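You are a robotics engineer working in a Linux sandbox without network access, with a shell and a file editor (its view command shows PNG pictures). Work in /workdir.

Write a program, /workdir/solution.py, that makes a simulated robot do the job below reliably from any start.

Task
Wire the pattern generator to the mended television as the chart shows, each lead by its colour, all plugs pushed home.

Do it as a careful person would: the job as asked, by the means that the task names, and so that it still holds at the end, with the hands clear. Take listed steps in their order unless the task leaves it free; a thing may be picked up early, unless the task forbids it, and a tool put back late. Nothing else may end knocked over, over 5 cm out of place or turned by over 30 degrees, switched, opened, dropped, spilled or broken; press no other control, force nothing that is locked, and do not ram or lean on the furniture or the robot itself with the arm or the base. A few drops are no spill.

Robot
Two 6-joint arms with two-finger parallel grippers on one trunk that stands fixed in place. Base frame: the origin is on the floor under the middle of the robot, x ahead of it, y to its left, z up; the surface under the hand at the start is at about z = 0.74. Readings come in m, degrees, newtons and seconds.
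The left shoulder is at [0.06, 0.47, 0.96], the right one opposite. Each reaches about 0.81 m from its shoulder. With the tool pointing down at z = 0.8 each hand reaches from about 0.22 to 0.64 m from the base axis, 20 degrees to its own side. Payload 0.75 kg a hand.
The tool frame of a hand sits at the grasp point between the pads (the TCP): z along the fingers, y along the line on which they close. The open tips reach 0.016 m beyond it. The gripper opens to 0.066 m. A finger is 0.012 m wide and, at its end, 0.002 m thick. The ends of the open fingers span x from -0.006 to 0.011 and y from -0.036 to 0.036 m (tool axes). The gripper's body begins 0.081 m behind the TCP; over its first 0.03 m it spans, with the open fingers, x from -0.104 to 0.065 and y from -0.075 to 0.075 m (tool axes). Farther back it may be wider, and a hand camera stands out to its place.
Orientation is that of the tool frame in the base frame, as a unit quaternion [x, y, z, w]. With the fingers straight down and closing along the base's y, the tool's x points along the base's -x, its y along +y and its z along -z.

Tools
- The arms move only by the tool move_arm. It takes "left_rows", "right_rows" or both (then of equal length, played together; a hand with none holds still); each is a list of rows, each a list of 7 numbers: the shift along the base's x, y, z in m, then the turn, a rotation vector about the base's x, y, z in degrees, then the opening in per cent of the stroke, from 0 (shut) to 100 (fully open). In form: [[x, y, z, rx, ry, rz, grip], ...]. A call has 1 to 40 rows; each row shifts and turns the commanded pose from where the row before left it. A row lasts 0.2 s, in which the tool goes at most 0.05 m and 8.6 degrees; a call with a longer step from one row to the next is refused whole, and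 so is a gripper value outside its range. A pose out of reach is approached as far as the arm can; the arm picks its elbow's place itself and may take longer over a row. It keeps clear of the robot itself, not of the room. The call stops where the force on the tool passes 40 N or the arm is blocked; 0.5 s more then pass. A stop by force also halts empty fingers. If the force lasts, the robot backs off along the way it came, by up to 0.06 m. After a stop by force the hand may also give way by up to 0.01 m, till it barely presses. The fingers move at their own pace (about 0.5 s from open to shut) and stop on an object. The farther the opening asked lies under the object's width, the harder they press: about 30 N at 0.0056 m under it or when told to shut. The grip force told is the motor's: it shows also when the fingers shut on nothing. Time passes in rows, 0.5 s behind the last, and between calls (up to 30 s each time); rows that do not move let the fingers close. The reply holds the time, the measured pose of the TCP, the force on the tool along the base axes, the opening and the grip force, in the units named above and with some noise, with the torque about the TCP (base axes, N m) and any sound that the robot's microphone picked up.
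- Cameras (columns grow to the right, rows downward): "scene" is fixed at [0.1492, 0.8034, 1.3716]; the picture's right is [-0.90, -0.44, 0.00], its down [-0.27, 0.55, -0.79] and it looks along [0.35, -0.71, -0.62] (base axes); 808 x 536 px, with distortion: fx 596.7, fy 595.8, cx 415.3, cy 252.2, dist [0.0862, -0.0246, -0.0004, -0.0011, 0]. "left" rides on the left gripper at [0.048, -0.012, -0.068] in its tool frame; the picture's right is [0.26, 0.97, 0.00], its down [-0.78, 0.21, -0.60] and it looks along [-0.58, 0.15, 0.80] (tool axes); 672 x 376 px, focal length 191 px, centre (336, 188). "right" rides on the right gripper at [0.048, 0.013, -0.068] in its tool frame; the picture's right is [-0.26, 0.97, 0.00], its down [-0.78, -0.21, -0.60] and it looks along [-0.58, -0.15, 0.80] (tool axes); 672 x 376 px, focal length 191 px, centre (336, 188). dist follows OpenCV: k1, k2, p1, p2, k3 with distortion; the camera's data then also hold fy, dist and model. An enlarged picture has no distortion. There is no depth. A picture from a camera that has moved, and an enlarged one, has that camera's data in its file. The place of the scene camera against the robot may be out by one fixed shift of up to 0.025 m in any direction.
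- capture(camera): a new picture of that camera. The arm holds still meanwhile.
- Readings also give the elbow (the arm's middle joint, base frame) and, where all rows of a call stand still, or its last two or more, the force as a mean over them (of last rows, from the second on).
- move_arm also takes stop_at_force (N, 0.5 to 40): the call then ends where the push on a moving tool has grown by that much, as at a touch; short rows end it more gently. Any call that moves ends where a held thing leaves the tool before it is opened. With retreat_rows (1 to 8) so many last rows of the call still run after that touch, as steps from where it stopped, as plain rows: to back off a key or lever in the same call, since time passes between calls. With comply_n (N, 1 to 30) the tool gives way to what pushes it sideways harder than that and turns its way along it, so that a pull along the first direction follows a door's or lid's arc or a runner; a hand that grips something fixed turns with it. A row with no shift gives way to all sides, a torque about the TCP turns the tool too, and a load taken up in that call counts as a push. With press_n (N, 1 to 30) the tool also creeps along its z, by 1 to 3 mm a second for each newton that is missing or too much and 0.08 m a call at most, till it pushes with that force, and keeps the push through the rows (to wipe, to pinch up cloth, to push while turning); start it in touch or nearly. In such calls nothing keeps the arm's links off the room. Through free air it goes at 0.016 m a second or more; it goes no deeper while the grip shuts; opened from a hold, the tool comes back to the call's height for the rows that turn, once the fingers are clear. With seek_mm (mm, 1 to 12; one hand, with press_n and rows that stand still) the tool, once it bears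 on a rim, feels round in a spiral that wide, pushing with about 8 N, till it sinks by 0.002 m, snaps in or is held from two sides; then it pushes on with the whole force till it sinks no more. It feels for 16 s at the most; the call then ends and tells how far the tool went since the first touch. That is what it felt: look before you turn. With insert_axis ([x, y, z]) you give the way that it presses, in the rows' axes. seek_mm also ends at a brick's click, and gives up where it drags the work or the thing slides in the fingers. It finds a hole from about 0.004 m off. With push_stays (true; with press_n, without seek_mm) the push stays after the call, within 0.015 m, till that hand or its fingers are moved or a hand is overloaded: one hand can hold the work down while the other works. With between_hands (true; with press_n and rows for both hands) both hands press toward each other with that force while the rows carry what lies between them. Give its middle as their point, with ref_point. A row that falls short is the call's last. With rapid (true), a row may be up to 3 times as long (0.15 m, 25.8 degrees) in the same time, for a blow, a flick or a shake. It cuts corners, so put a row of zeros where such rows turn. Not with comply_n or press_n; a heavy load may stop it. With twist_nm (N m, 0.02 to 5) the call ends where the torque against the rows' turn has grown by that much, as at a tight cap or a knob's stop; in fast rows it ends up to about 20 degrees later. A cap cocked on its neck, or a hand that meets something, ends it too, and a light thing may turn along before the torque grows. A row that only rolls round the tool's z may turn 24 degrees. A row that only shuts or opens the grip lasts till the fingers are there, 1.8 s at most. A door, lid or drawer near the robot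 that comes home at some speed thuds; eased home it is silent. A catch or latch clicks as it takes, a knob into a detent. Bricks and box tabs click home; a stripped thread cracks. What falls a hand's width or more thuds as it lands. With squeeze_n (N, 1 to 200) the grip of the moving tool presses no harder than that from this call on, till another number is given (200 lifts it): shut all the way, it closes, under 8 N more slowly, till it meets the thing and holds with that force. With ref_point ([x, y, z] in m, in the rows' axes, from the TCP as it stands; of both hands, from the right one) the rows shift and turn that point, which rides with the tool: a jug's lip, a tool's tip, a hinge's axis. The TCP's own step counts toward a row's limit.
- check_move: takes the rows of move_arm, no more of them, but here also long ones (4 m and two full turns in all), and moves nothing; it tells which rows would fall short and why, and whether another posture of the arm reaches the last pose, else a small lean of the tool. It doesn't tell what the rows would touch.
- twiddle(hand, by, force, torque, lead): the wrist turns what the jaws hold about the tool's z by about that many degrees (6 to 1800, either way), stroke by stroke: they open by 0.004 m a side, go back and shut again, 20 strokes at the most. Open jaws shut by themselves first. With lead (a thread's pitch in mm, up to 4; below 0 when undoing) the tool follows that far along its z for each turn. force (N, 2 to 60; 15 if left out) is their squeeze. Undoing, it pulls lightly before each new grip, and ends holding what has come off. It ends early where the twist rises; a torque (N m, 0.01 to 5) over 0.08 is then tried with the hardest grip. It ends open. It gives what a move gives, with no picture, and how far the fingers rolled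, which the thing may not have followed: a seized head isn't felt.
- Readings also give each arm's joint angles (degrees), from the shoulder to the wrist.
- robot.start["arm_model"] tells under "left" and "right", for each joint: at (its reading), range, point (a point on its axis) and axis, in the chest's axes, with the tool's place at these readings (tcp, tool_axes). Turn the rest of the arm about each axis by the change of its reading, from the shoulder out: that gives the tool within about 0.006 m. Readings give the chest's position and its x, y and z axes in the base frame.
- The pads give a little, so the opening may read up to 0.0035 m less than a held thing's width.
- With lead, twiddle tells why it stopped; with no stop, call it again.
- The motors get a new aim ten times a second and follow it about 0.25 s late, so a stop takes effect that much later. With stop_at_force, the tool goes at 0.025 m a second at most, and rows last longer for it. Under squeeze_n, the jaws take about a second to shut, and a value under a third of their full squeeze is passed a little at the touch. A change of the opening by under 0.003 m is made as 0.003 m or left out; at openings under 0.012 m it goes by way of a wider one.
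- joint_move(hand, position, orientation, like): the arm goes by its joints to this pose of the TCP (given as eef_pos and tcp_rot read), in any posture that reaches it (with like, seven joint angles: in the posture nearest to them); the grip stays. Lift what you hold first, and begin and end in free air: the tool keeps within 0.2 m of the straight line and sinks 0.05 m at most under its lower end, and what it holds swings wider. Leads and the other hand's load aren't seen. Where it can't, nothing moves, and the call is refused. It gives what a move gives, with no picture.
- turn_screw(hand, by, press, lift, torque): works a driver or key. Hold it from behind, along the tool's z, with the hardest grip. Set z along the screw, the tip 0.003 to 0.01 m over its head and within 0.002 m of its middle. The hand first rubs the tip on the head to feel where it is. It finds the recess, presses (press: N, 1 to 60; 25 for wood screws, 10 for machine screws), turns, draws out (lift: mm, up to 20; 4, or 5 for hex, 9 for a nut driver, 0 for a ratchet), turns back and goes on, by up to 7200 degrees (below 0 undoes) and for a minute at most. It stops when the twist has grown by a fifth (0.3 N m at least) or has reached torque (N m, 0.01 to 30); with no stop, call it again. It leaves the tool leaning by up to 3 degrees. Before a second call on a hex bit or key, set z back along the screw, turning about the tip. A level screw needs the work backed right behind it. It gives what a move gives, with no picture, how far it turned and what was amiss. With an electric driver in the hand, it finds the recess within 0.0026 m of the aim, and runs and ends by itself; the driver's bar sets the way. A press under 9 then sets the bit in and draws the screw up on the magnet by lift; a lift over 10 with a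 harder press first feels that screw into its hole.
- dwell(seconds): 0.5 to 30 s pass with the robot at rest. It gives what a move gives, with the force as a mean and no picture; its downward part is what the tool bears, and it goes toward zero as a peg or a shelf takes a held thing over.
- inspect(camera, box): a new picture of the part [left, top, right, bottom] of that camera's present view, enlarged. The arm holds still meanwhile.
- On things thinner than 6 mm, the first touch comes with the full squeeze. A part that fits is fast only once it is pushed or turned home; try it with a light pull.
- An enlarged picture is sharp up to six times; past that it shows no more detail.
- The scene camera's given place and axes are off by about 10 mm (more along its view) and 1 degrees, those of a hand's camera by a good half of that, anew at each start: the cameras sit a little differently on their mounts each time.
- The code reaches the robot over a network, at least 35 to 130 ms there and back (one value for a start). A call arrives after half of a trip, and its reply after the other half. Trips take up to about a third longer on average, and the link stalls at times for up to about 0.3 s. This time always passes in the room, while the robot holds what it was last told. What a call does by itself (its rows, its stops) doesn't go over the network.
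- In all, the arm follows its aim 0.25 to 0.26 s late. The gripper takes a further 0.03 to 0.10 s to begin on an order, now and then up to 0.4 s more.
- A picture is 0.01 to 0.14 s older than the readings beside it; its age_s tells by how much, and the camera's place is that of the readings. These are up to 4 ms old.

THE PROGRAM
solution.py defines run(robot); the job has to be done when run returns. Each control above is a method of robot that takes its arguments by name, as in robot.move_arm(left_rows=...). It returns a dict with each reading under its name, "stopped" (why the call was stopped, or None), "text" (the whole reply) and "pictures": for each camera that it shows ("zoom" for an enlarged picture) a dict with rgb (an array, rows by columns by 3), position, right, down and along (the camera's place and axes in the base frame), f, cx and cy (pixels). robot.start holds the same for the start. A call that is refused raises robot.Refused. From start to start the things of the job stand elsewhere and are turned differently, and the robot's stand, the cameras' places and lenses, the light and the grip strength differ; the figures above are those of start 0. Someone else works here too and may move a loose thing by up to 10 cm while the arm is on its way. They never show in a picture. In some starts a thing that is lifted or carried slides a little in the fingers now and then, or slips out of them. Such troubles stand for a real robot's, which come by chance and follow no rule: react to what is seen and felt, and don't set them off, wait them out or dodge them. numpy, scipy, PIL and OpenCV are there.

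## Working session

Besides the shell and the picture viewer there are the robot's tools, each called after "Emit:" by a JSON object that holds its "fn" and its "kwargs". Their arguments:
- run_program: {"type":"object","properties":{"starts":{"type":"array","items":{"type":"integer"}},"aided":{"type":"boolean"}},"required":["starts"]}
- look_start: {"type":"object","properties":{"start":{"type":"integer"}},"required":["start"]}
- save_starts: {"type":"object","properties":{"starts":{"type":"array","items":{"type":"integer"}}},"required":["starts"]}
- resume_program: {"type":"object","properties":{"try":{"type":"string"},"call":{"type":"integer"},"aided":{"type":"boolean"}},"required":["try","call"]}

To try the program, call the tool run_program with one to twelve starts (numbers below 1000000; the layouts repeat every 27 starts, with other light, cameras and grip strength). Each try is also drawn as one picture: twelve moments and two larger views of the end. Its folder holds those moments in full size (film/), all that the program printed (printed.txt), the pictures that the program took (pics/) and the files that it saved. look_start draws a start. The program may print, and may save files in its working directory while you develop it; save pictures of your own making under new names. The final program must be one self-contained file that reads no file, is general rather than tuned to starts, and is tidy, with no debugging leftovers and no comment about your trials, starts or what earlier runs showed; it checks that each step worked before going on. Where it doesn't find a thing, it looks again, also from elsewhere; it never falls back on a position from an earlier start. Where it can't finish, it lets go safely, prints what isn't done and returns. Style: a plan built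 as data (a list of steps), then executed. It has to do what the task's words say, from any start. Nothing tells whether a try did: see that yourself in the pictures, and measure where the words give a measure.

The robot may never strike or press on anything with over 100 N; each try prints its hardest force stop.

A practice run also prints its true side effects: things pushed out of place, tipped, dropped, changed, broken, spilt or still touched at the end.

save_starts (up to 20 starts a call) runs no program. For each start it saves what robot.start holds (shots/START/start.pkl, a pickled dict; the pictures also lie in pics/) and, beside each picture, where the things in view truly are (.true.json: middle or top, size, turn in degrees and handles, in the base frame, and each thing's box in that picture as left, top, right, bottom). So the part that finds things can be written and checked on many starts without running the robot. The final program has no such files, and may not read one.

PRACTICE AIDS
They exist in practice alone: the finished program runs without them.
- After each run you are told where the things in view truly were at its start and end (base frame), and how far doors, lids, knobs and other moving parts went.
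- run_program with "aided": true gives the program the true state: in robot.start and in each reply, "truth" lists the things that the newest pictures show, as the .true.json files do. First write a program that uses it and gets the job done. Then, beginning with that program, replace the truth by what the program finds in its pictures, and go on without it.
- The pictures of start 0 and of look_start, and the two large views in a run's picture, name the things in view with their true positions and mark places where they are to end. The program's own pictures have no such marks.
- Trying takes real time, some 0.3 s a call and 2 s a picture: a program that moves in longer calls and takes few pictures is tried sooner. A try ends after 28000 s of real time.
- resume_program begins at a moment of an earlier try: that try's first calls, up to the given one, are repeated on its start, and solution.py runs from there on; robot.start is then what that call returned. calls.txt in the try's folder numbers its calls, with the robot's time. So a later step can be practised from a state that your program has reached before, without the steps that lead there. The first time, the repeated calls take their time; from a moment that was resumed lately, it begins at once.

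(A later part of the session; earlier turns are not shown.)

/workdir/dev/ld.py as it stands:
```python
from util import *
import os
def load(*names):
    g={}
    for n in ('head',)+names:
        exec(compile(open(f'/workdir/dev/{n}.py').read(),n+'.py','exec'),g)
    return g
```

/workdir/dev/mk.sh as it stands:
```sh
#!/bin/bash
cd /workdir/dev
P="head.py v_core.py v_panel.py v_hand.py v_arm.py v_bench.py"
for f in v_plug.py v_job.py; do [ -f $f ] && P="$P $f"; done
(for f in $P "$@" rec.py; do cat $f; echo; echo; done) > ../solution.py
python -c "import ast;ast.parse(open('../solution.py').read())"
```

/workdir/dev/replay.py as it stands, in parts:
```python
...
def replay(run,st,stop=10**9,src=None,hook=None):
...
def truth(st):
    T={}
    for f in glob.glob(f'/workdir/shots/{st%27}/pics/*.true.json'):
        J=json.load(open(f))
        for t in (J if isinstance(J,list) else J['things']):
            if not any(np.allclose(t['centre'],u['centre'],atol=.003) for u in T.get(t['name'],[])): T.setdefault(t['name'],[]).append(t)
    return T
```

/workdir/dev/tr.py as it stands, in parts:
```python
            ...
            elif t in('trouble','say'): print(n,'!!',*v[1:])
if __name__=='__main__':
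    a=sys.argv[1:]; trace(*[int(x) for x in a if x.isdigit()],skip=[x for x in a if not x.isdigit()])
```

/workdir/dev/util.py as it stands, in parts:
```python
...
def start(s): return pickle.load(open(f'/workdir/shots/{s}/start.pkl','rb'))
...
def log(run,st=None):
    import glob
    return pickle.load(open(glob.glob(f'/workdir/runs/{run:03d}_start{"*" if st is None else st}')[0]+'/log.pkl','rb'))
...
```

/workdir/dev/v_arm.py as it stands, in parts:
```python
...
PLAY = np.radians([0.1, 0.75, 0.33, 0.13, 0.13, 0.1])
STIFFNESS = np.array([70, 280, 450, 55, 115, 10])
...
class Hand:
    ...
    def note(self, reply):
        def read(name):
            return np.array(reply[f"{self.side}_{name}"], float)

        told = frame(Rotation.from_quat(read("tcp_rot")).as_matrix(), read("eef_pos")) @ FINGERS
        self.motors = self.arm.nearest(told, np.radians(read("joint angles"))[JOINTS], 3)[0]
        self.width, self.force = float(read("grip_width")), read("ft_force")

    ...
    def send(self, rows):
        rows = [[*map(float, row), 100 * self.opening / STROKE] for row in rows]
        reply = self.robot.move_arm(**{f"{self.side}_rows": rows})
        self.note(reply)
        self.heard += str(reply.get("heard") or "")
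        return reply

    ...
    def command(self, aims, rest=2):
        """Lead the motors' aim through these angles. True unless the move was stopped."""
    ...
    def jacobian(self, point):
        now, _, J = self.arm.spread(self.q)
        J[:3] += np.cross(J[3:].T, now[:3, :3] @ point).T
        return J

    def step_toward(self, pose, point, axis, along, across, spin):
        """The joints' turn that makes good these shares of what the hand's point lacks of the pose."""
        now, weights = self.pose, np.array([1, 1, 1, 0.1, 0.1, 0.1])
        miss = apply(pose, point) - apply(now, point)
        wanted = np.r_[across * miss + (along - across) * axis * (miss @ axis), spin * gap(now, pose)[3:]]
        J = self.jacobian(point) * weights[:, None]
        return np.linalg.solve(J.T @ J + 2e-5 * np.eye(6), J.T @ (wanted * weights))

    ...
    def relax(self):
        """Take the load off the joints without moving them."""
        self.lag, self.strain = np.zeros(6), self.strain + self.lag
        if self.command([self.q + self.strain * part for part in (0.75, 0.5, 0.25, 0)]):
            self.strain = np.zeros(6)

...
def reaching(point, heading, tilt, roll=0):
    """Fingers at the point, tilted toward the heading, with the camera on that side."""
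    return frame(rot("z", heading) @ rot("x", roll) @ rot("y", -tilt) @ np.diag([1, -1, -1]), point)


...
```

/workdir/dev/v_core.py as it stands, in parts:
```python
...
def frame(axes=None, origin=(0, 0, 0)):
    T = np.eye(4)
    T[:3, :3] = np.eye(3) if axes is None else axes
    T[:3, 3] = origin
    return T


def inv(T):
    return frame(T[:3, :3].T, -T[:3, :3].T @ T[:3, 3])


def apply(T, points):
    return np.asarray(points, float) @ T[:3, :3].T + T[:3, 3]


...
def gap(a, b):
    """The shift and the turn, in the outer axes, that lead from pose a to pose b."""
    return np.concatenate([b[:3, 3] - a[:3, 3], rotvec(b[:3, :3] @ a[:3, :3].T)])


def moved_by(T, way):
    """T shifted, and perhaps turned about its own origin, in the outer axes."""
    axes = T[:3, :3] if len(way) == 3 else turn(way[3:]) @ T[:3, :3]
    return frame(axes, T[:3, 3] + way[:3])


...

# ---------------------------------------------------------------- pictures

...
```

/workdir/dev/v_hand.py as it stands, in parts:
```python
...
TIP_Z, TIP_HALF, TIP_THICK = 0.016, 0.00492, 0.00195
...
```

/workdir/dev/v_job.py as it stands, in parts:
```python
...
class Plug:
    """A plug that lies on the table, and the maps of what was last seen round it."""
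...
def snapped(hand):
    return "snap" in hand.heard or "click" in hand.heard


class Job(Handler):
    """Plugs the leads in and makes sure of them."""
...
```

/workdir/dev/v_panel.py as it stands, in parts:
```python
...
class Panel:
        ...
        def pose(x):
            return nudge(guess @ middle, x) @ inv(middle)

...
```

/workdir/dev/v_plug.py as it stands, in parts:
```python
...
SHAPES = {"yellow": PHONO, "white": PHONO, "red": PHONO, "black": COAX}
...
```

```bash
cd /workdir/dev && python tr.py 16 5 0 900 survey match plugfit advance measure | cut -c1-110 | grep -v "push [3-9] \|push 12"
```

```text
67 HOLD the yellow lead in VIDEO of the generator left tilt25 roll-10 back34 raised0.0 bite3.1 open22 False
77 down 2.0 [-0.9 0.6 1.8] [0.5 0.2 -0.1] [-12 10 13]
81 taken 0.0104 0.0104 back33.7 bite1.9 y0.2 tilt25.4 yaw-0.1
109 !! check 0.95 [ 7.  -0.5  0. ] -1.0 False
116 !! regrip 0.0056 [ 0.3 -0.8 -0. ]
119 push 16 [8.8 0.6 -0.4] ('', array([-12.,  -3.,   3.]), array([ 0.3,  0. , -0.7]), 0.0056)
120 push 19 [9.6 1.1 0.3] ('', array([-16.,  -1.,   1.]), array([-0. , -0.4, -0.4]), 0.0057)
121 push 22 [11.0 2.2 0.9] ('', array([-17.,  -2.,   1.]), array([-0.4, -0.7,  0.5]), 0.0059)
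122 push 25 [14.1 5.3 1.9] ('', array([-20.,   0.,  -0.]), array([-0.1, -0.8,  0.9]), 0.0057)
123 STOP None snap
123 push 28 [34.2 24.4 4.0] ('snap', array([-8., -0., -6.]), array([ 0.7, -0.9,  2.8]), 0.0062)
129 !! check 0.99 [12.6 -0.5  0. ] -0.8 True
133 HOLD the red lead in RIGHT of the television right tilt25 roll10 back34 raised0.0 bite3.1 open22 False
143 down 1.6 [0.1 1.0 1.8] [0.2 -0.0 -0.0] [-4 -4 7]
147 taken 0.0102 0.0102 back34.7 bite0.4 y-0.2 tilt24.1 yaw0.4
156 HOLD the red lead in RIGHT of the television right tilt30 roll0 back34 raised0.0 bite4.4 open22 False
166 down 1.3 [0.1 -0.5 1.3] [-0.2 0.0 -0.3] [-6 -7 9]
170 taken 0.0108 0.0108 back32.7 bite1.9 y-0.2 tilt29.1 yaw0.3
187 HOLD the red lead in RIGHT of the television right tilt30 roll0 back34 raised0.0 bite4.4 open22 False
197 down 1.5 [0.4 0.6 1.5] [-0.0 -0.0 0.3] [-6 -6 7]
201 taken 0.0106 0.0106 back33.5 bite2.0 y-0.2 tilt29.1 yaw0.3
228 !! check 0.93 [7.5 0.4 0. ] -0.9 False
235 !! regrip 0.0057 [ 0.1 -0.2 -0.8]
238 push 16 [8.8 -0.1 0.2] ('', array([-16.,  -2.,   3.]), array([-0.2, -0. ,  0.7]), 0.0057)
239 push 19 [9.8 -0.2 0.6] ('', array([-18.,   1.,   2.]), array([ 0.1, -0.2,  0.3]), 0.0055)
240 push 22 [10.1 -0.8 0.7] ('', array([-24.,  -3.,   3.]), array([ 0.2, -0.2,  0.1]), 0.0055)
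241 STOP None snap
241 push 25 [12.7 -1.8 1.4] ('snap', array([-21.,   0.,   1.]), array([ 0.6, -0.3, -0.4]), 0.0056)
247 !! check 0.96 [12.7 -0.2  0. ] -0.7 True
251 HOLD the red lead in RIGHT of the generator left tilt30 roll0 back34 raised0.0 bite4.4 open22 False
262 down 0.7 [0.9 -0.5 0.7] [-0.1 -0.1 -0.3] [-3 -0 11]
266 taken 0.0108 0.0108 back34.1 bite2.9 y0.1 tilt30.1 yaw-0.2
295 !! check 0.96 [9.3 0.2 0. ] -1.6 False
302 !! regrip 0.0057 [-0.  -1.1  0.3]
305 push 16 [9.9 1.4 -1.3] ('', array([-11.,  -4.,   2.]), array([ 0.5, -0.1, -0.4]), 0.0057)
306 push 19 [10.2 1.1 -1.0] ('', array([-18.,  -1.,   1.]), array([ 0.7, -0.1, -0.8]), 0.0056)
307 push 22 [10.3 1.4 -1.3] ('', array([-19.,  -0.,  -0.]), array([ 0.8,  0. , -0.7]), 0.0056)
308 push 25 [10.4 1.5 -1.5] ('', array([-22.,   1.,  -1.]), array([ 0.7,  0.2, -0.5]), 0.0056)
309 push 28 [11.4 2.5 -1.0] ('', array([-21.,  -2.,   1.]), array([0.4, 0.1, 0. ]), 0.0056)
315 !! check 0.96 [10. -0.  0.] -1.8 False
322 !! regrip 0.0056 [-0.3 -0.7  0.8]
325 push 16 [10.8 0.9 -1.9] ('', array([-11.,  -4.,   3.]), array([ 0.2, -0.1, -0.4]), 0.0056)
326 push 19 [10.9 1.0 -2.1] ('', array([-16.,  -1.,   3.]), array([ 0.1, -0.1, -0.4]), 0.0055)
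327 push 22 [11.6 1.6 -1.2] ('', array([-16.,  -3.,   1.]), array([ 0. , -0.4, -0.1]), 0.0055)
328 push 25 [12.0 1.8 -0.8] ('', array([-20.,  -1.,   0.]), array([ 0. , -0.6, -0.1]), 0.0055)
329 STOP None snap
329 push 28 [17.2 7.9 0.3] ('snap', array([-17.,  -4.,  -2.]), array([ 0.2, -0.7,  0.5]), 0.0055)
335 !! check 0.97 [13.4 -0.1  0. ] -1.7 True
338 HOLD the black lead in RF OUT of the generator left tilt30 roll0 back30 raised0.0 bite5.2 open23 False
347 down 3.8 [0.1 0.1 3.8] [0.2 0.2 0.4] [-4 5 10]
351 taken 0.0125 0.0125 back28.5 bite1.9 y0.2 tilt29.3 yaw-0.7
380 !! check 0.95 [5.5 0.  0. ] -1.0 False
387 !! regrip 0.005 [-1.1 -0.3  1. ]
390 push 16 [6.0 0.8 -2.3] ('', array([-12.,  -4.,   3.]), array([ 0.2, -0.1, -0.6]), 0.005)
391 push 19 [6.2 0.8 -2.5] ('', array([-18.,   1.,   2.]), array([ 0.4, -0.1, -0.6]), 0.005)
392 push 22 [8.2 3.1 -1.8] ('', array([-19.,  -1.,   3.]), array([-0.1, -0.2,  0.1]), 0.005)
393 push 25 [8.6 3.1 -1.6] ('', array([-24.,   2.,   1.]), array([-0.1, -0.4,  0.2]), 0.005)
394 push 28 [12.8 4.7 -0.6] ('', array([-23.,   3.,  -2.]), array([-0.1, -0.4,  0.3]), 0.005)
400 !! check 0.95 [8.1 0.4 0. ] -1.5 False
407 !! regrip 0.0052 [-0.2 -0.7  0.4]
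410 push 16 [9.0 1.4 -1.6] ('', array([-12.,  -3.,   2.]), array([ 0.4, -0.1, -0.4]), 0.005)
411 STOP None snap
411 push 19 [9.3 2.0 -1.8] ('snap', array([-16.,  -1.,   2.]), array([ 0.6,  0. , -0.6]), 0.005)
417 !! check 0.92 [8.6 0.6 0. ] -2.0 True
424 HOLD the yellow lead in VIDEO of the television right tilt30 roll0 back34 raised0.0 bite4.4 open22 False
435 down 0.8 [-0.1 -0.6 0.8] [-0.1 -0.1 -0.1] [-7 -7 9]
439 taken 0.0109 0.0109 back33.0 bite2.9 y-0.1 tilt30.1 yaw0.1
467 !! check 0.95 [ 8.6 -0.1  0. ] 0.2 False
474 !! regrip 0.0057 [-0.2  0.4  0.9]
477 push 16 [9.8 0.4 -1.5] ('', array([-15.,   1.,   1.]), array([0. , 0.1, 0.3]), 0.0057)
478 push 19 [12.2 -0.5 -0.4] ('', array([-16.,  -0.,   1.]), array([-0.3, -0.4,  0.8]), 0.0057)
479 push 22 [12.6 -0.5 -0.4] ('', array([-22.,  -3.,   0.]), array([-0.5, -0.4,  0.9]), 0.0057)
480 STOP None snap
480 push 25 [13.8 -0.4 0.6] ('snap', array([-25.,  -8.,  -0.]), array([-0.5, -0.3,  0.7]), 0.0057)
486 !! check 0.96 [13.1 -0.2  0. ] 0.1 True
489 HOLD the white lead in LEFT of the television right tilt0 roll-16 back39 raised0.0 bite4.2 open19 False
499 down 1.6 [0.7 -0.3 1.5] [0.0 0.0 -0.1] [3 0 10]
503 taken 0.0104 0.0104 back38.9 bite2.9 y-0.2 tilt0.8 yaw0.3
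512 HOLD the white lead in LEFT of the television right tilt21 roll0 back34 raised0.0 bite4.8 open22 False
523 down 0.5 [0.4 1.3 0.5] [0.4 -0.3 0.0] [0 -0 10]
527 taken 0.0109 0.0109 back35.3 bite4.0 y-0.1 tilt21.5 yaw-0.0
555 !! check 0.94 [ 8.1 -0.1  0. ] -0.2 False
562 !! regrip 0.0059 [0.3 0.4 0.2]
565 push 16 [12.7 -0.3 1.9] ('', array([-15.,  -1.,   1.]), array([-0.3, -0.2,  0.5]), 0.0057)
566 STOP None snap
566 push 19 [14.4 -0.0 1.8] ('snap', array([-21.,  -2.,   2.]), array([-0.4, -0.2,  1. ]), 0.0057)
572 !! check 0.98 [14.1  0.   0. ] 0.2 True
579 HOLD the white lead in LEFT of the generator left tilt0 roll16 back39 raised0.0 bite4.2 open19 False
589 down 2.2 [1.0 -0.3 2.0] [-0.1 -0.0 0.1] [2 0 18]
593 taken 0.0104 0.0104 back39.8 bite3.4 y0.2 tilt-0.0 yaw-0.6
602 HOLD the white lead in LEFT of the generator left tilt21 roll0 back34 raised0.0 bite4.8 open22 False
613 down 0.7 [2.2 -0.8 0.7] [-0.1 -0.4 -0.2] [3 -2 14]
617 taken 0.0109 0.0109 back35.4 bite4.0 y0.0 tilt21.8 yaw-0.1
646 !! check 0.95 [5.9 0.4 0. ] -0.6 False
653 !! regrip 0.0057 [-0.9  0.7  0. ]
656 push 16 [6.7 0.8 -0.8] ('', array([-14.,  -1.,   2.]), array([ 0.1,  0.1, -0.4]), 0.0056)
657 push 19 [6.9 0.9 -0.9] ('', array([-16.,  -1.,   3.]), array([ 0. ,  0.1, -0.2]), 0.0056)
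658 push 22 [8.1 1.7 -0.0] ('', array([-20.,   0.,   3.]), array([-0.4, -0.2,  0.3]), 0.0056)
659 push 25 [9.0 1.8 0.4] ('', array([-23.,   2.,   2.]), array([-0.4, -0.5,  0.3]), 0.0056)
660 push 28 [14.8 6.2 3.2] ('', array([-22.,   2.,   2.]), array([-0.3, -0.8,  0.8]), 0.0057)
666 !! check 0.97 [10.6  0.4  0. ] -0.4 False
673 !! regrip 0.0057 [-0.1 -0.5  0.4]
676 push 16 [11.0 0.4 -1.5] ('', array([-14.,   0.,   2.]), array([ 0.4, -0.1, -1.1]), 0.0056)
677 push 19 [11.1 0.4 -2.2] ('', array([-16.,  -0.,   1.]), array([ 0.4,  0.4, -1.3]), 0.0056)
678 push 22 [11.2 0.5 -2.4] ('', array([-21.,   2.,   1.]), array([ 0.2,  0.5, -1.1]), 0.0056)
679 push 25 [12.4 1.7 -1.6] ('', array([-17.,  -3.,   0.]), array([-0. ,  0.4, -0.5]), 0.0056)
680 push 28 [22.5 15.6 1.1] ('', array([-9., -1., -7.]), array([-0.3, -0.1,  1.4]), 0.0056)
686 !! check 0.99 [12.4 -0.4  0. ] -0.4 False
693 !! regrip 0.0052 [-1.5 -0.3  0.5]
696 push 16 [11.7 0.4 -2.6] ('', array([-16.,   2.,   1.]), array([ 0.2,  0.5, -0.5]), 0.0052)
697 STOP None snap
697 push 19 [12.6 1.5 -1.9] ('snap', array([-16.,  -2.,   1.]), array([-0.1,  0.3,  0. ]), 0.005)
703 !! check 0.97 [13.5  0.4  0. ] -0.8 True
703 !! no way to take its plug
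703 !! no way to take its plug
703 !! no way to take its plug
703 !! no way to take its plug
703 !! no way to take its plug
703 !! no way to take its plug
703 !! no way to take its plug
```

```bash
cd /workdir/dev && python tr.py 16 10 0 990 match plugfit advance measure push | cut -c1-130
```

```text
49 survey yellow 0.89 [442 224 746] True
50 survey white 1.01 [386 272 746] True
51 survey red 1.08 [450 100 746] True
54 survey black 0.68 [202 74 747] True
58 survey yellow 0.96 [390 -330 746] True
59 survey red 1.03 [380 -464 746] True
60 survey black 0.75 [456 12 747] False
61 survey black 0.72 [204 -192 747] False
70 survey white 0.88 [262 -286 746] True
73 survey black 0.89 [422 -558 747] True
77 HOLD the red lead in RIGHT of the generator left tilt0 roll-16 back39 raised0.0 bite4.2 open19 False
87 down 1.6 [-1.0 0.1 1.3] [-0.1 -0.2 -0.0] [-8 8 8]
91 taken 0.0109 0.0109 back38.9 bite2.7 y0.2 tilt0.6 yaw0.4
100 HOLD the red lead in RIGHT of the generator left tilt30 roll0 back34 raised0.0 bite4.4 open22 False
111 down 0.5 [-0.2 -0.4 0.5] [0.1 -0.4 0.1] [2 -7 9]
115 taken 0.0109 0.0109 back34.6 bite3.4 y0.0 tilt29.9 yaw-0.0
144 !! check 0.95 [ 9.1 -0.   0. ] -0.5 False
151 !! regrip 0.0056 [ 0.8  0.8 -0.1]
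164 !! check 0.91 [11.  -0.1  0. ] -1.7 False
171 !! regrip 0.0056 [-0.2 -0.4  0.4]
177 STOP None snap
183 !! check 0.96 [13.   0.1  0. ] -2.2 True
187 HOLD the yellow lead in VIDEO of the television right tilt0 roll0 back32 raised4.4 bite1.9 open22 False
196 down 0.2 [-1.6 -1.0 0.2] [-0.1 0.5 0.2] [-3 -1 4]
200 taken 0.0105 0.0105 back31.0 bite0.8 y-0.3 tilt1.0 yaw0.5
210 HOLD the yellow lead in VIDEO of the generator left tilt21 roll0 back34 raised0.0 bite4.8 open22 False
218 down 4.2 [1.4 -0.9 4.2] [-0.1 -0.3 -0.3] [-1 0 3]
222 taken 0.0109 0.0101 back33.9 bite-0.4 y0.2 tilt20.8 yaw0.1
231 HOLD the yellow lead in VIDEO of the generator left tilt30 roll0 back34 raised0.0 bite4.4 open22 False
242 down 0.6 [-0.7 -0.2 0.6] [0.1 -0.2 -0.2] [-8 7 9]
246 taken 0.0109 0.0109 back34.1 bite3.3 y0.1 tilt29.8 yaw-0.1
274 !! check 0.97 [9.6 0.1 0. ] -0.3 False
281 !! regrip 0.0056 [-0.9 -0.2  0.8]
288 STOP None snap
294 !! check 0.99 [12.7  0.3  0. ] -0.9 True
298 HOLD the yellow lead in VIDEO of the television right tilt30 roll0 back34 raised0.0 bite4.4 open22 False
309 down 0.1 [-0.4 -0.1 0.1] [-0.2 -0.0 -0.1] [-6 -3 11]
313 taken 0.0109 0.0109 back33.3 bite2.6 y-0.3 tilt29.6 yaw0.3
341 !! check 0.94 [ 8.3 -0.2  0. ] 1.2 False
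348 !! regrip 0.0056 [-0.3  0.5  0.5]
361 !! check 0.96 [ 9.9 -0.1  0. ] 0.0 False
368 !! regrip 0.0053 [-1.3  0.9  0.8]
381 !! check 0.95 [ 9.7 -0.4  0. ] -0.2 False
388 !! regrip 0.0053 [-1.7  0.9  0.5]
401 !! check 0.95 [ 9.5 -0.2  0. ] -0.4 False
401 !! its plug doesn't go home
405 HOLD the white lead in LEFT of the generator left tilt21 roll0 back34 raised0.0 bite4.8 open22 False
416 down 0.4 [0.8 -0.2 0.5] [-0.2 -0.3 0.2] [-3 2 11]
420 taken 0.0109 0.0109 back34.1 bite4.1 y0.1 tilt21.0 yaw-0.2
449 !! check 0.91 [8.3 0.2 0. ] 0.4 False
456 !! regrip 0.0056 [-0.3 -0.8  1.1]
469 !! check 0.94 [11.4 -0.1  0. ] 0.6 False
476 !! regrip 0.0059 [0.  0.2 0.9]
489 !! check 0.99 [12.6 -0.1  0. ] 0.2 False
496 !! regrip 0.0059 [ 0.2 -0.7 -0.1]
501 STOP None snap
507 !! check 0.97 [12.2  0.   0. ] -0.2 True
507 !! its plug doesn't go home
511 HOLD the red lead in RIGHT of the television right tilt30 roll0 back34 raised0.0 bite4.4 open22 False
522 down 1.0 [2.0 1.1 1.0] [0.1 -0.6 0.6] [1 3 12]
526 taken 0.0105 0.0101 back34.9 bite2.4 y-0.2 tilt29.5 yaw-0.5
554 !! check 0.92 [ 7.8 -0.1  0. ] -0.6 False
561 !! regrip 0.0056 [-0.7  0.9  0.9]
568 STOP None snap
574 !! check 0.97 [13.3  0.2  0. ] -0.5 True
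577 HOLD the white lead in LEFT of the television right tilt25 roll-5 back34 raised0.0 bite3.8 open22 False
588 down 0.2 [-0.3 -1.0 0.1] [-0.4 -0.1 -0.3] [-7 -8 17]
592 taken 0.0109 0.0109 back33.1 bite3.3 y-0.1 tilt25.7 yaw0.1
619 !! check 0.92 [ 8.4 -0.1  0. ] -0.3 False
626 !! regrip 0.0056 [-0.  -0.7  0.9]
639 !! check 0.95 [12.2  0.1  0. ] 0.0 False
646 !! regrip 0.0056 [-0.   0.5 -0.1]
649 STOP None snap
655 !! check 0.97 [13.1  0.2  0. ] -0.3 True
659 !! its plug is no longer where it was seen
663 survey black 0.85 [456 12 747] True
664 survey black 0.71 [204 -192 747] True
669 !! its plug is no longer where it was seen
673 !! check 0.96 [9.3 0.1 0. ] -0.1 False
680 !! regrip 0.0053 [-1.2  0.2  1.5]
693 !! check 0.96 [ 9.3 -0.3  0. ] -0.4 False
700 !! regrip 0.0059 [ 0.2 -0.3  0. ]
713 !! check 0.96 [9.2 0.1 0. ] -0.4 False
720 !! regrip 0.0059 [ 0.9  0.2 -0.3]
733 !! check 0.96 [9.6 0.2 0. ] -0.4 False
733 !! its plug doesn't go home
737 !! check 0.99 [12.4  0.1  0. ] -0.4 False
744 !! regrip 0.0056 [-0.3 -0.4  1. ]
757 !! check 0.95 [12.4  0.1  0. ] -0.5 False
764 !! regrip 0.0053 [-2.1 -1.   2. ]
777 !! check 0.99 [13.9  0.1  0. ] -0.3 False
784 !! regrip 0.0059 [ 0.7 -0.3 -1. ]
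797 !! check 0.97 [13.9 -0.   0. ] -0.6 True
800 survey black 0.69 [204 82 747] False
804 survey black 0.84 [456 14 747] True
805 survey black 0.72 [204 -192 747] False
821 survey black 0.87 [422 -560 747] True
821 !! no way to take its plug
830 HOLD the black lead in AERIAL of the television right tilt30 roll0 back30 raised0.0 bite5.2 open23 False
839 down 4.3 [0.3 -1.2 4.3] [-0.3 -0.0 0.1] [-9 -0 16]
843 taken 0.0119 0.0119 back27.0 bite1.4 y-0.4 tilt29.2 yaw0.3
856 !! its plug is no longer where it was seen
860 !! check 0.96 [9.5 0.1 0. ] -0.4 False
867 !! regrip 0.0056 [0.1 0.2 0.9]
880 !! check 0.96 [9.5 0.  0. ] -0.4 False
887 !! regrip 0.0059 [ 0.4 -0.7  0. ]
900 !! check 0.92 [9.5 0.2 0. ] -0.5 False
907 !! regrip 0.0056 [-1.   0.4  0. ]
920 !! check 0.93 [ 9.5 -0.1  0. ] -0.6 False
920 !! its plug doesn't go home
927 survey black 0.84 [460 12 747] True
928 survey black 0.70 [204 -190 747] False
944 survey black 0.93 [438 -558 747] True
944 !! no way to take its plug
```

```bash
cd /workdir/runs && for d in 015_* 016_*; do echo $d $(stat -c %y $d/solution.py | cut -c12-19) $(stat -c %y $d/log.pkl | cut -c12-19) $(stat -c %y $d/film.png | cut -c12-19) $(wc -l < $d/calls.txt) $(ls $d/pics | wc -l); done; du -sh /workdir/runs; df -h /workdir | tail -1; cd ../dev; python - <<'E'
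from replay import *
for st in (0,5):
    T=truth(st)
    for n in ('black plug','red plug'): print(n,[ (t['size'],t['centre'],t['yaw']) for t in T[n]])
E
python tr.py 16 10 300 402 match plugfit advance  | cut -c1-130;  python tr.py 16 10 860 920 match plugfit advance  | cut -c1-130
```

```text
015_start0 05:05:22 05:20:42 00:00:00 406 258
015_start5 05:05:22 05:18:55 00:00:00 380 238
016_start0 06:07:50 06:46:02 00:00:00 898 448
016_start10 06:07:51 06:49:18 00:00:00 945 486
016_start5 06:07:48 06:37:32 00:00:00 704 368
1.9G	/workdir/runs
/dev/vda        252G  3.4G   78G   5% /
black plug [([0.014, 0.014, 0.052], [0.336, 0.354, 0.747], -2.0), ([0.014, 0.014, 0.052], [0.309, -0.219, 0.747], 0.0)]
red plug [([0.012, 0.012, 0.056], [0.418, 0.325, 0.746], -179.0), ([0.012, 0.012, 0.056], [0.413, -0.257, 0.746], -179.0)]
black plug [([0.014, 0.014, 0.052], [0.315, 0.274, 0.747], -1.0), ([0.014, 0.014, 0.052], [0.317, -0.303, 0.747], 0.0)]
red plug [([0.012, 0.012, 0.056], [0.343, 0.369, 0.746], 8.0), ([0.012, 0.012, 0.056], [0.426, -0.201, 0.746], -167.0)]
309 down 0.1 [-0.4 -0.1 0.1] [-0.2 -0.0 -0.1] [-6 -3 11]
313 taken 0.0109 0.0109 back33.3 bite2.6 y-0.3 tilt29.6 yaw0.3
319 measure [-25.8 0.5 2.1] [0.1 1.2 0.2] back33.8 bite3.9 y0.1 tilt30.5 yaw0.1
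325 measure [-7.1 0.3 0.1] [0.1 0.0 0.3] back33.8 bite4.0 y0.1 tilt30.3 yaw-0.1
330 push 3 [3.8 0.6 -0.2] ('', array([-6.,  0.,  1.]), array([ 0.5, -0. , -0.2]))
331 push 6 [4.2 0.6 -0.3] ('', array([-10.,  -4.,   2.]), array([ 0.4, -0. , -0.1]))
332 push 9 [6.7 0.2 0.8] ('', array([-9., -2.,  1.]), array([ 0.1, -0.4,  0.7]))
333 push 12 [8.3 -0.1 0.9] ('', array([-13.,  -1.,   3.]), array([-0.2, -0.3,  1.2]))
336 measure [8.3 0.2 -0.1] [-0.3 1.3 1.7] back33.7 bite4.0 y0.1 tilt31.8 yaw-0.7
341 !! check 0.94 [ 8.3 -0.2  0. ] 1.2 False
348 !! regrip 0.0056 [-0.3  0.5  0.5]
349 push 7 [8.5 -1.3 -1.8] ('', array([-7.,  2.,  4.]), array([-0.2,  0.2,  0.3]), 0.0056)
350 push 12 [8.6 -1.4 -2.6] ('', array([-11.,   1.,   2.]), array([-0.5,  0.4,  0.7]), 0.0056)
351 push 16 [8.7 -1.4 -2.8] ('', array([-15.,   0.,   2.]), array([-0.6,  0.4,  0.9]), 0.0056)
352 push 19 [8.8 -1.6 -2.7] ('', array([-17.,   1.,   3.]), array([-0.5,  0.3,  0.6]), 0.0056)
353 push 22 [9.6 -2.4 -1.9] ('', array([-20.,   2.,   2.]), array([ 0.2, -0.1, -0.5]), 0.0056)
354 push 25 [10.6 -2.5 -0.7] ('', array([-21.,   2.,   1.]), array([ 0.6, -0.5, -1.2]), 0.0056)
355 push 28 [10.7 -2.5 -0.6] ('', array([-24.,   2.,   1.]), array([ 0.6, -0.6, -1.2]), 0.0056)
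361 !! check 0.96 [ 9.9 -0.1  0. ] 0.0 False
368 !! regrip 0.0053 [-1.3  0.9  0.8]
369 push 7 [9.3 -0.8 -1.7] ('', array([-5.,  2.,  3.]), array([-0.1,  0.2,  0.1]), 0.0053)
370 push 12 [9.4 -1.0 -1.9] ('', array([-11.,   2.,   4.]), array([-0.1,  0.2,  0.2]), 0.0053)
371 push 16 [10.0 -1.1 -1.9] ('', array([-15.,   1.,   4.]), array([-0.3,  0.2,  0.4]), 0.0053)
372 push 19 [10.1 -1.0 -1.8] ('', array([-16.,   5.,   3.]), array([-0.3,  0.1,  0.5]), 0.0053)
373 push 22 [10.1 -1.0 -2.0] ('', array([-20.,   1.,   2.]), array([-0.4,  0.1,  0.6]), 0.0053)
374 push 25 [10.3 -0.9 -2.0] ('', array([-21.,   4.,   2.]), array([-0.5,  0.1,  0.7]), 0.0053)
375 push 28 [10.3 -0.9 -2.1] ('', array([-26.,  -1.,   1.]), array([-0.7,  0.1,  0.9]), 0.0053)
381 !! check 0.95 [ 9.7 -0.4  0. ] -0.2 False
388 !! regrip 0.0053 [-1.7  0.9  0.5]
389 push 7 [8.6 -0.5 -1.7] ('', array([-7., -0.,  4.]), array([-0.3,  0.1,  0.3]), 0.0053)
390 push 12 [8.7 -0.5 -2.0] ('', array([-11.,   4.,   4.]), array([-0.3,  0.2,  0.3]), 0.0053)
391 push 16 [8.8 -0.5 -2.6] ('', array([-19.,  -1.,   3.]), array([-0.5,  0.2,  0.5]), 0.0053)
392 push 19 [8.9 -0.6 -2.6] ('', array([-19.,  -1.,   5.]), array([-0.3,  0.2,  0.3]), 0.0053)
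393 push 22 [8.9 -0.6 -2.7] ('', array([-22.,  -0.,   2.]), array([-0.5,  0.2,  0.5]), 0.0053)
394 push 25 [9.0 -0.8 -2.8] ('', array([-23.,   3.,   2.]), array([-0.3,  0.2,  0.2]), 0.0053)
395 push 28 [9.0 -0.7 -2.9] ('', array([-25.,  -1.,   0.]), array([-0.5,  0.4,  0.5]), 0.0053)
401 !! check 0.95 [ 9.5 -0.2  0. ] -0.4 False
401 !! its plug doesn't go home
860 !! check 0.96 [9.5 0.1 0. ] -0.4 False
867 !! regrip 0.0056 [0.1 0.2 0.9]
868 push 7 [10.1 -0.2 -1.0] ('', array([-5.,  4.,  5.]), array([ 0.3, -0.1, -0. ]), 0.0056)
869 push 12 [10.1 0.1 -1.2] ('', array([-10.,   1.,   5.]), array([ 0.2, -0. ,  0.3]), 0.0056)
870 push 16 [10.3 0.1 -1.6] ('', array([-15.,   1.,   4.]), array([0.1, 0.1, 0.5]), 0.0056)
871 push 19 [10.3 0.2 -1.6] ('', array([-17.,   1.,   1.]), array([0.1, 0.1, 0.8]), 0.0056)
872 push 22 [10.3 0.1 -1.5] ('', array([-19.,   2.,   3.]), array([0.1, 0. , 0.7]), 0.0056)
873 push 25 [10.5 0.4 -1.8] ('', array([-21.,   2.,   1.]), array([-0.1,  0.1,  1. ]), 0.0056)
874 push 28 [10.8 -0.8 -1.3] ('', array([-26.,   1.,   3.]), array([ 0.1, -0.1,  0.2]), 0.0056)
880 !! check 0.96 [9.5 0.  0. ] -0.4 False
887 !! regrip 0.0059 [ 0.4 -0.7  0. ]
888 push 7 [10.0 0.5 -0.1] ('', array([-7., -1.,  6.]), array([ 0.2, -0.1, -0.2]), 0.0059)
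889 push 12 [10.1 0.7 -0.2] ('', array([-12.,   3.,   4.]), array([ 0.2, -0.1,  0. ]), 0.0059)
890 push 16 [10.2 0.7 0.0] ('', array([-14.,   2.,   6.]), array([ 0.2, -0.3,  0. ]), 0.0059)
891 push 19 [10.2 1.0 -0.1] ('', array([-18.,   1.,   4.]), array([-0.1, -0.3,  0.5]), 0.0059)
892 push 22 [10.3 1.2 -0.4] ('', array([-17.,   4.,   3.]), array([-0.3, -0.2,  0.9]), 0.0059)
893 push 25 [10.3 1.1 -0.6] ('', array([-21.,   3.,   4.]), array([-0.4, -0.2,  0.9]), 0.0059)
894 push 28 [10.4 0.6 -1.0] ('', array([-23.,   2.,   2.]), array([-0.1,  0.1,  0.7]), 0.0056)
900 !! check 0.92 [9.5 0.2 0. ] -0.5 False
907 !! regrip 0.0056 [-1.   0.4  0. ]
908 push 7 [8.8 -0.2 -1.0] ('', array([-6.,  1.,  5.]), array([-0.1,  0.2,  0.4]), 0.0056)
909 push 12 [9.0 -0.2 -1.4] ('', array([-11.,   3.,   3.]), array([-0.1,  0.3,  0.5]), 0.0056)
910 push 16 [9.0 -0.2 -1.4] ('', array([-16.,  -1.,   4.]), array([-0.1,  0.3,  0.5]), 0.0056)
911 push 19 [9.2 -0.4 -1.1] ('', array([-18.,   2.,   5.]), array([-0.1,  0. ,  0.3]), 0.0056)
912 push 22 [9.2 -0.5 -1.2] ('', array([-19.,   3.,   5.]), array([0.1, 0. , 0.2]), 0.0056)
913 push 25 [9.4 -1.2 -1.1] ('', array([-24.,   3.,   4.]), array([ 0.2, -0.1, -0.5]), 0.0056)
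914 push 28 [9.4 -1.7 -0.8] ('', array([-27.,  -1.,   2.]), array([-0.2, -0.1, -0.1]), 0.0056)
920 !! check 0.93 [ 9.5 -0.1  0. ] -0.6 False
920 !! its plug doesn't go home
```

```bash
cd /workdir/dev && sed -n 128,132p ../runs/016_start0/calls.txt | cut -c1-200; cat > mkres.py <<'E'
# mkres.py run start call ... : store the program's state at these calls for resume_program
from replay import *
import sys,os
def plain(b):
    S={'hands':{s:{k:getattr(h,k) for k in('offsets','lag','strain','mount','opening','heard')} for s,h in b.hands.items()},
       'devices':{n:(d.pose,d.moves) for n,d in b.devices.items()},
       'sockets':[{k:v for k,v in s.__dict__.items() if k not in('device','name','colour')} for s in b.sockets],
       'loose':[(p.colour,p.pose) for p in b.loose]}
    return S
if __name__=='__main__':
    run,st=int(sys.argv[1]),int(sys.argv[2]); os.makedirs('states',exist_ok=True)
    L=log(run,st); start=[v for k,v in L if k=='start'][0]; calls=[v for k,v in L if k=='call']
    for c in map(int,sys.argv[3:]):
        g,b=replay(run,st,c); S=plain(b); S['start']=start
        last=[v for v in calls[:c] if v[1]=='move_arm'][-1]; S['last']={k:v for k,v in last[3].items() if k!='pictures'}
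        S['name']=(run,st,c)
        pickle.dump(S,open('states/%.2f.pkl'%calls[c-1][3]['t'],'wb')); print(c,calls[c-1][1],calls[c-1][3]['t'])
E
cat > res.py <<'E'
def restore(robot):
    import pickle,glob
    t=robot.start['t']
    f=min(glob.glob('/workdir/dev/states/*.pkl'),key=lambda f:abs(float(f.split('/')[-1][:-4])-t))
    S=pickle.load(open(f,'rb')); now=robot.start
    robot.start=S['start']; b=Job(robot)
    for s,d in S['hands'].items(): b.hands[s].__dict__.update(d); b.hands[s].note(now if 'left_tcp_rot' in now else S['last'])
    for n,(p,m) in S['devices'].items(): b.devices[n].pose,b.devices[n].moves=p,m
    for s,d in zip(b.sockets,S['sockets']): s.__dict__.update(d)
    b.loose=[Plug(c,p) for c,p in S['loose']]
    print(S['name'],t)
    return b
E
time python mkres.py 16 10 151 348; python mkres.py 16 5 116; python mkres.py 16 0 130
```

```text
128 208.9 s move_arm
129 209.9 s move_arm
130 211.1 s move_arm
131 212.7 s move_arm
132 214.2 s move_arm
found 8
rgl 11.3 laid; rgl 0.0 p151 move_arm 239.6
found 8
rgl 11.3 laid; rgl 0.0 pp in; ytr 14.0 laid; ygl 0.6 laid; ygl 0.0 p in; ytr 0.0 p348 move_arm 481.7
found 8
ygl 1.6 p116 move_arm 185.8
found 8
ytr 0.0 p130 move_arm 211.1
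real	0m53.124s
user	0m50.992s
sys	0m1.795s
```

```bash
cd /workdir/dev && cat > e11.py <<'E'
MODE='A'
def run(robot):
    b=restore(robot)
    hand=[h for h in b.hands.values() if h.opening==0][0]
    s=[s for s in b.sockets if s.filled and not s.home][0]
    shape=SHAPES[s.colour]; R=s.pose[:3,:3]; axis=R[:,0]
    held=inv(reaching((0.0005-shape.length,0,0),0,30)@frame(origin=(0,0,0.0065-TIP_Z)))
    point=apply(held,(-shape.length,0,0)); p0=apply(hand.pose,point); T0=hand.pose
    hand.strain=np.zeros(6); hand.heard=''
    np.set_printoptions(precision=1,suppress=True)
    adv=hand.step_toward(moved_by(T0,0.001*axis),point,axis,1,1,1)
    print('adv',np.degrees(adv)*10,'lag',np.degrees(hand.lag)*10,'depth',s.depth)
    for F in (6,9,12,14,16,18,20,22,25,28):
        J=hand.jacobian(point)[:3]; load=(F*axis)@J/STIFFNESS
        lead=np.linalg.norm(hand.jacobian(np.zeros(3))[:3]@load)
        if lead>0.062: break
        start=hand.q+hand.lag+hand.strain
        lag=np.sign(adv)*PLAY
        aim=hand.q+lag+load
        aims=[start+(aim-start)*k for k in(.5,1)]
        if MODE=='B':
            mid=hand.q+load
            aims=[start+(mid-start)*k for k in(.5,1)]+[mid+PLAY*1.3*np.array([0,np.cos(a),np.sin(a),0,0,0]) for a in np.radians(np.arange(0,720,60))]+[aim]
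        if not hand.command(aims): print('stopped'); break
        hand.lag=lag; hand.strain=aim-lag-hand.q
        print(F,'%.0f'%(lead*1e3),(apply(hand.pose,point)-p0)@R*1e3,np.degrees(gap(T0,hand.pose)[3:])@R,(hand.force@R).round(),hand.heard)
        if snapped(hand): break
    hand.relax()
E
./mk.sh res.py e11.py
```

```text
(no output)
```

Emit:
{"fn": "resume_program", "kwargs": {"try": "016_start10", "call": 348}}

```text
start 10: the program ran to its end; ended at 498 s after 11 calls; force stops 0; side effects: test yellow lead b is still touched; test yellow lead is still touched; picture: runs/017_start10/film.png
truly, at the start (base frame, m): yellow lead middle [0.409, -0.052, 0.743]; yellow plug middle [0.439, 0.232, 0.746], turned -9.0 degrees; yellow plug middle [0.39, -0.333, 0.746], turned -162.0 degrees; white lead middle [0.319, -0.005, 0.742]; white plug middle [0.382, 0.279, 0.746], turned -13.0 degrees; white plug middle [0.258, -0.29, 0.746], turned -15.0 degrees; red lead middle [0.412, -0.178, 0.743]; red plug middle [0.445, 0.111, 0.746], turned 179.0 degrees; red plug middle [0.377, -0.465, 0.746], turned -6.0 degrees; black lead middle [0.441, -0.271, 0.747]; black plug middle [0.455, 0.013, 0.747], turned -169.0 degrees; black plug middle [0.423, -0.557, 0.746], turned 7.0 degrees; mended television middle [0.617, -0.244, 0.862], turned -92.0 degrees; pattern generator middle [0.558, 0.02, 0.788], turned -89.0 degrees; wiring chart middle [0.713, 0.161, 0.88], turned -82.0 degrees
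truly, at the end (base frame, m): yellow lead middle [0.334, -0.054, 0.76]; yellow plug middle [0.465, 0.094, 0.795], turned -78.0 degrees; yellow plug middle [0.465, -0.198, 0.794], turned -101.0 degrees; white lead middle [0.316, -0.005, 0.742]; white plug middle [0.382, 0.279, 0.746], turned -12.0 degrees; white plug middle [0.258, -0.29, 0.746], turned -12.0 degrees; red lead middle [0.366, -0.181, 0.751]; red plug middle [0.467, 0.023, 0.795], turned -84.0 degrees; black lead middle [0.441, -0.271, 0.747]; black plug middle [0.455, 0.013, 0.747], turned -169.0 degrees; mended television middle [0.617, -0.244, 0.862], turned -92.0 degrees; pattern generator middle [0.558, 0.021, 0.788], turned -89.0 degrees
truly, parts that move: brown flat box lid flap turns from 90 (shut) to 0 (open) degrees: 0 at the start, 0 to 0 on the way, 0 at the end
(16, 10, 348) 481.7
adv [-1.1  0.8 -1.6  1.1 -0.  -2.2] lag [-1.   7.5  3.3  1.3  1.3 -1. ] depth 0.008347145269140026
6 12 [ 0.2 -0.4 -1. ] [-0.   0.2  0.1] [-12.  -6.   3.] 
9 18 [ 0.2  0.2 -2.2] [0.3 0.4 0.2] [-14.  -6.   4.] 
12 24 [ 0.5  0.8 -2.6] [ 0.7  0.5 -0.1] [-14.  -2.   4.] 
14 28 [ 0.8  0.7 -2.8] [ 0.7  0.5 -0.3] [-18.  -3.   5.] 
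16 32 [ 0.9  0.7 -3.1] [ 0.6  0.6 -0.1] [-21.  -6.   5.] 
18 36 [ 1.   0.8 -3.3] [0.6 0.6 0. ] [-22.  -5.   6.] 
20 40 [ 1.3  1.6 -3.5] [ 1.1  0.6 -0.2] [-23.  -2.   5.] 
22 44 [ 1.4  1.9 -3.6] [1.  0.6 0.1] [-25.  -2.   4.] 
25 50 [ 2.3  2.1 -3.6] [ 1.6  0.6 -0.3] [-27.  -1.   7.] 
28 56 [ 2.5  2.1 -3.8] [ 1.7  0.6 -0.2] [-29.  -2.   6.] 
cpu 0
```

```bash
cd /workdir/dev && sed -i "s/^MODE='A'/MODE='B'/" e11.py && ./mk.sh res.py e11.py
```

```text
(no output)
```

Emit:
{"fn": "resume_program", "kwargs": {"try": "016_start10", "call": 348}}

```text
start 10: the program ran to its end; ended at 516 s after 9 calls; force stops 0; side effects: test yellow lead b is still touched; test yellow lead is still touched; picture: runs/018_start10/film.png
truly, at the start (base frame, m): yellow lead middle [0.409, -0.052, 0.743]; yellow plug middle [0.439, 0.232, 0.746], turned -9.0 degrees; yellow plug middle [0.39, -0.333, 0.746], turned -162.0 degrees; white lead middle [0.319, -0.005, 0.742]; white plug middle [0.382, 0.279, 0.746], turned -13.0 degrees; white plug middle [0.258, -0.29, 0.746], turned -15.0 degrees; red lead middle [0.412, -0.178, 0.743]; red plug middle [0.445, 0.111, 0.746], turned 179.0 degrees; red plug middle [0.377, -0.465, 0.746], turned -6.0 degrees; black lead middle [0.441, -0.271, 0.747]; black plug middle [0.455, 0.013, 0.747], turned -169.0 degrees; black plug middle [0.423, -0.557, 0.746], turned 7.0 degrees; mended television middle [0.617, -0.244, 0.862], turned -92.0 degrees; pattern generator middle [0.558, 0.02, 0.788], turned -89.0 degrees; wiring chart middle [0.713, 0.161, 0.88], turned -82.0 degrees
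truly, at the end (base frame, m): yellow lead middle [0.336, -0.054, 0.761]; yellow plug middle [0.465, 0.094, 0.795], turned -78.0 degrees; yellow plug middle [0.469, -0.199, 0.795], turned -93.0 degrees; white lead middle [0.316, -0.005, 0.742]; white plug middle [0.382, 0.279, 0.746], turned -12.0 degrees; white plug middle [0.258, -0.29, 0.746], turned -12.0 degrees; red lead middle [0.366, -0.181, 0.751]; red plug middle [0.467, 0.023, 0.795], turned -84.0 degrees; black lead middle [0.441, -0.271, 0.747]; black plug middle [0.455, 0.013, 0.747], turned -169.0 degrees; mended television middle [0.617, -0.244, 0.862], turned -92.0 degrees; pattern generator middle [0.558, 0.021, 0.788], turned -89.0 degrees
(16, 10, 348) 481.7
adv [-1.1  0.8 -1.6  1.1 -0.  -2.2] lag [-1.   7.5  3.3  1.3  1.3 -1. ] depth 0.008347145269140026
6 12 [ 0.3  0.1 -1.1] [ 0.4  0.2 -0.5] [-10.  -3.   2.] 
9 18 [ 0.5  0.2 -2.2] [ 0.8  0.4 -0.6] [-14.  -5.   4.] 
12 24 [ 1.3  0.3 -2.9] [ 0.9  0.4 -0.6] [-16.  -5.   5.] 
14 28 [ 1.7  0.8 -2.9] [ 1.1  0.3 -0.5] [-20.  -6.   6.] 
16 32 [ 2.2  1.1 -2.9] [ 1.1  0.2 -0.2] [-21.  -6.   5.] 
18 36 [ 2.5  1.3 -3.1] [ 1.4  0.1 -0.2] [-22.  -4.   6.] 
20 40 [ 2.9  1.1 -2.8] [ 1.5 -0.1 -0.2] [-22.  -1.   5.] 
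22 44 [ 6.5 -0.2 -1.9] [ 1.6 -0.4  0.1] [-18.   1.   3.] snap
cpu 0
```

```bash
cd /workdir/dev && cat > e11.py <<'E'
AMP=1.4; GAIN=1.0
def run(robot):
    b=restore(robot)
    hand=[h for h in b.hands.values() if h.opening==0][0]
    s=[s for s in b.sockets if s.filled and not s.home][0]
    shape=SHAPES[s.colour]; R=s.pose[:3,:3]; axis=R[:,0]
    held=inv(reaching((0.0005-shape.length,0,0),0,30)@frame(origin=(0,0,0.0065-TIP_Z)))
    point=apply(held,(-shape.length,0,0)); p0=apply(hand.pose,point); T0=hand.pose
    hand.heard=''
    np.set_printoptions(precision=1,suppress=True)
    print('strain',np.degrees(hand.strain)*10,'lag',np.degrees(hand.lag)*10,'depth',s.depth)
    trim=np.zeros(6)
    for F in (4,7,10,12,14,16,18,20,22,25,28):
        J=hand.jacobian(point)[:3]; load=(F*axis)@J/STIFFNESS
        lead=np.linalg.norm(hand.jacobian(np.zeros(3))[:3]@load)
        if lead>0.062: break
        start=hand.q+hand.lag+hand.strain
        back=hand.step_toward(T0,point,axis,0,1,0.5); trim+=GAIN*back
        mid=hand.q+back+trim+load
        aims=[start+(mid-start)*k for k in(.5,1)]+[mid+PLAY*AMP*k*np.array([0,np.cos(a),np.sin(a),0,0,0]) for a,k in zip(np.radians(np.arange(0,720,60)),[1]*9+[.8,.6,.4])]+[mid]
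        if not hand.command(aims): print('stopped'); break
        hand.lag=np.zeros(6); hand.strain=mid-hand.q
        print(F,'%.0f'%(lead*1e3),(apply(hand.pose,point)-p0)@R*1e3,np.degrees(gap(T0,hand.pose)[3:])@R,(hand.force@R).round(),hand.heard)
        if snapped(hand): break
    hand.relax()
E
./mk.sh res.py e11.py
```

```text
(no output)
```

Emit:
{"fn": "resume_program", "kwargs": {"try": "016_start10", "call": 348}}

```text
start 10: the program ran to its end; ended at 524 s after 11 calls; force stops 0; side effects: test yellow lead b is still touched; test yellow lead is still touched; picture: runs/019_start10/film.png
truly, at the start (base frame, m): yellow lead middle [0.409, -0.052, 0.743]; yellow plug middle [0.439, 0.232, 0.746], turned -9.0 degrees; yellow plug middle [0.39, -0.333, 0.746], turned -162.0 degrees; white lead middle [0.319, -0.005, 0.742]; white plug middle [0.382, 0.279, 0.746], turned -13.0 degrees; white plug middle [0.258, -0.29, 0.746], turned -15.0 degrees; red lead middle [0.412, -0.178, 0.743]; red plug middle [0.445, 0.111, 0.746], turned 179.0 degrees; red plug middle [0.377, -0.465, 0.746], turned -6.0 degrees; black lead middle [0.441, -0.271, 0.747]; black plug middle [0.455, 0.013, 0.747], turned -169.0 degrees; black plug middle [0.423, -0.557, 0.746], turned 7.0 degrees; mended television middle [0.617, -0.244, 0.862], turned -92.0 degrees; pattern generator middle [0.558, 0.02, 0.788], turned -89.0 degrees; wiring chart middle [0.713, 0.161, 0.88], turned -82.0 degrees
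truly, at the end (base frame, m): yellow lead middle [0.335, -0.054, 0.761]; yellow plug middle [0.465, 0.094, 0.795], turned -78.0 degrees; yellow plug middle [0.468, -0.199, 0.796], turned -88.0 degrees; white lead middle [0.316, -0.005, 0.742]; white plug middle [0.258, -0.29, 0.746], turned -12.0 degrees; red lead middle [0.366, -0.181, 0.751]; red plug middle [0.467, 0.023, 0.795], turned -84.0 degrees; black lead middle [0.441, -0.271, 0.747]; black plug middle [0.455, 0.013, 0.747], turned -169.0 degrees; mended television middle [0.617, -0.244, 0.862], turned -92.0 degrees; pattern generator middle [0.558, 0.021, 0.788], turned -89.0 degrees
(16, 10, 348) 481.7
strain [0. 0. 0. 0. 0. 0.] lag [-1.   7.5  3.3  1.3  1.3 -1. ] depth 0.008347145269140026
4 8 [ 0.2  0.2 -1.1] [ 0.3  0.  -0.3] [-5. -1. -3.] 
7 14 [ 0.3 -0.7 -1.2] [-0.1  0.4 -0. ] [-6. -1. -1.] 
10 20 [ 0.3 -0.8 -0.2] [-0.1  0.2 -0. ] [-10.   0.  -2.] 
12 24 [ 0.6 -0.6  0.1] [-0.1  0.1 -0. ] [-11.   0.  -2.] 
14 28 [1.  0.1 0.6] [-0.  -0.2 -0.3] [-12.   1.  -1.] 
16 32 [1.9 0.6 0.4] [ 0.4 -0.5 -0.4] [-14.   3.   1.] 
18 36 [ 2.4 -0.4 -1.1] [ 0.1 -0.2  0.3] [-19.  -0.  -1.] 
20 40 [ 3.1 -0.6 -0.5] [-0.2 -0.   0.7] [-17.  -1.  -3.] 
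22 44 [ 4.2 -0.7 -0. ] [-0.3  0.2  0.7] [-19.  -2.  -3.] 
25 50 [ 5.6 -0.1  0.1] [-0.2  0.1  0.1] [-24.  -2.  -3.] snap
cpu 0
```

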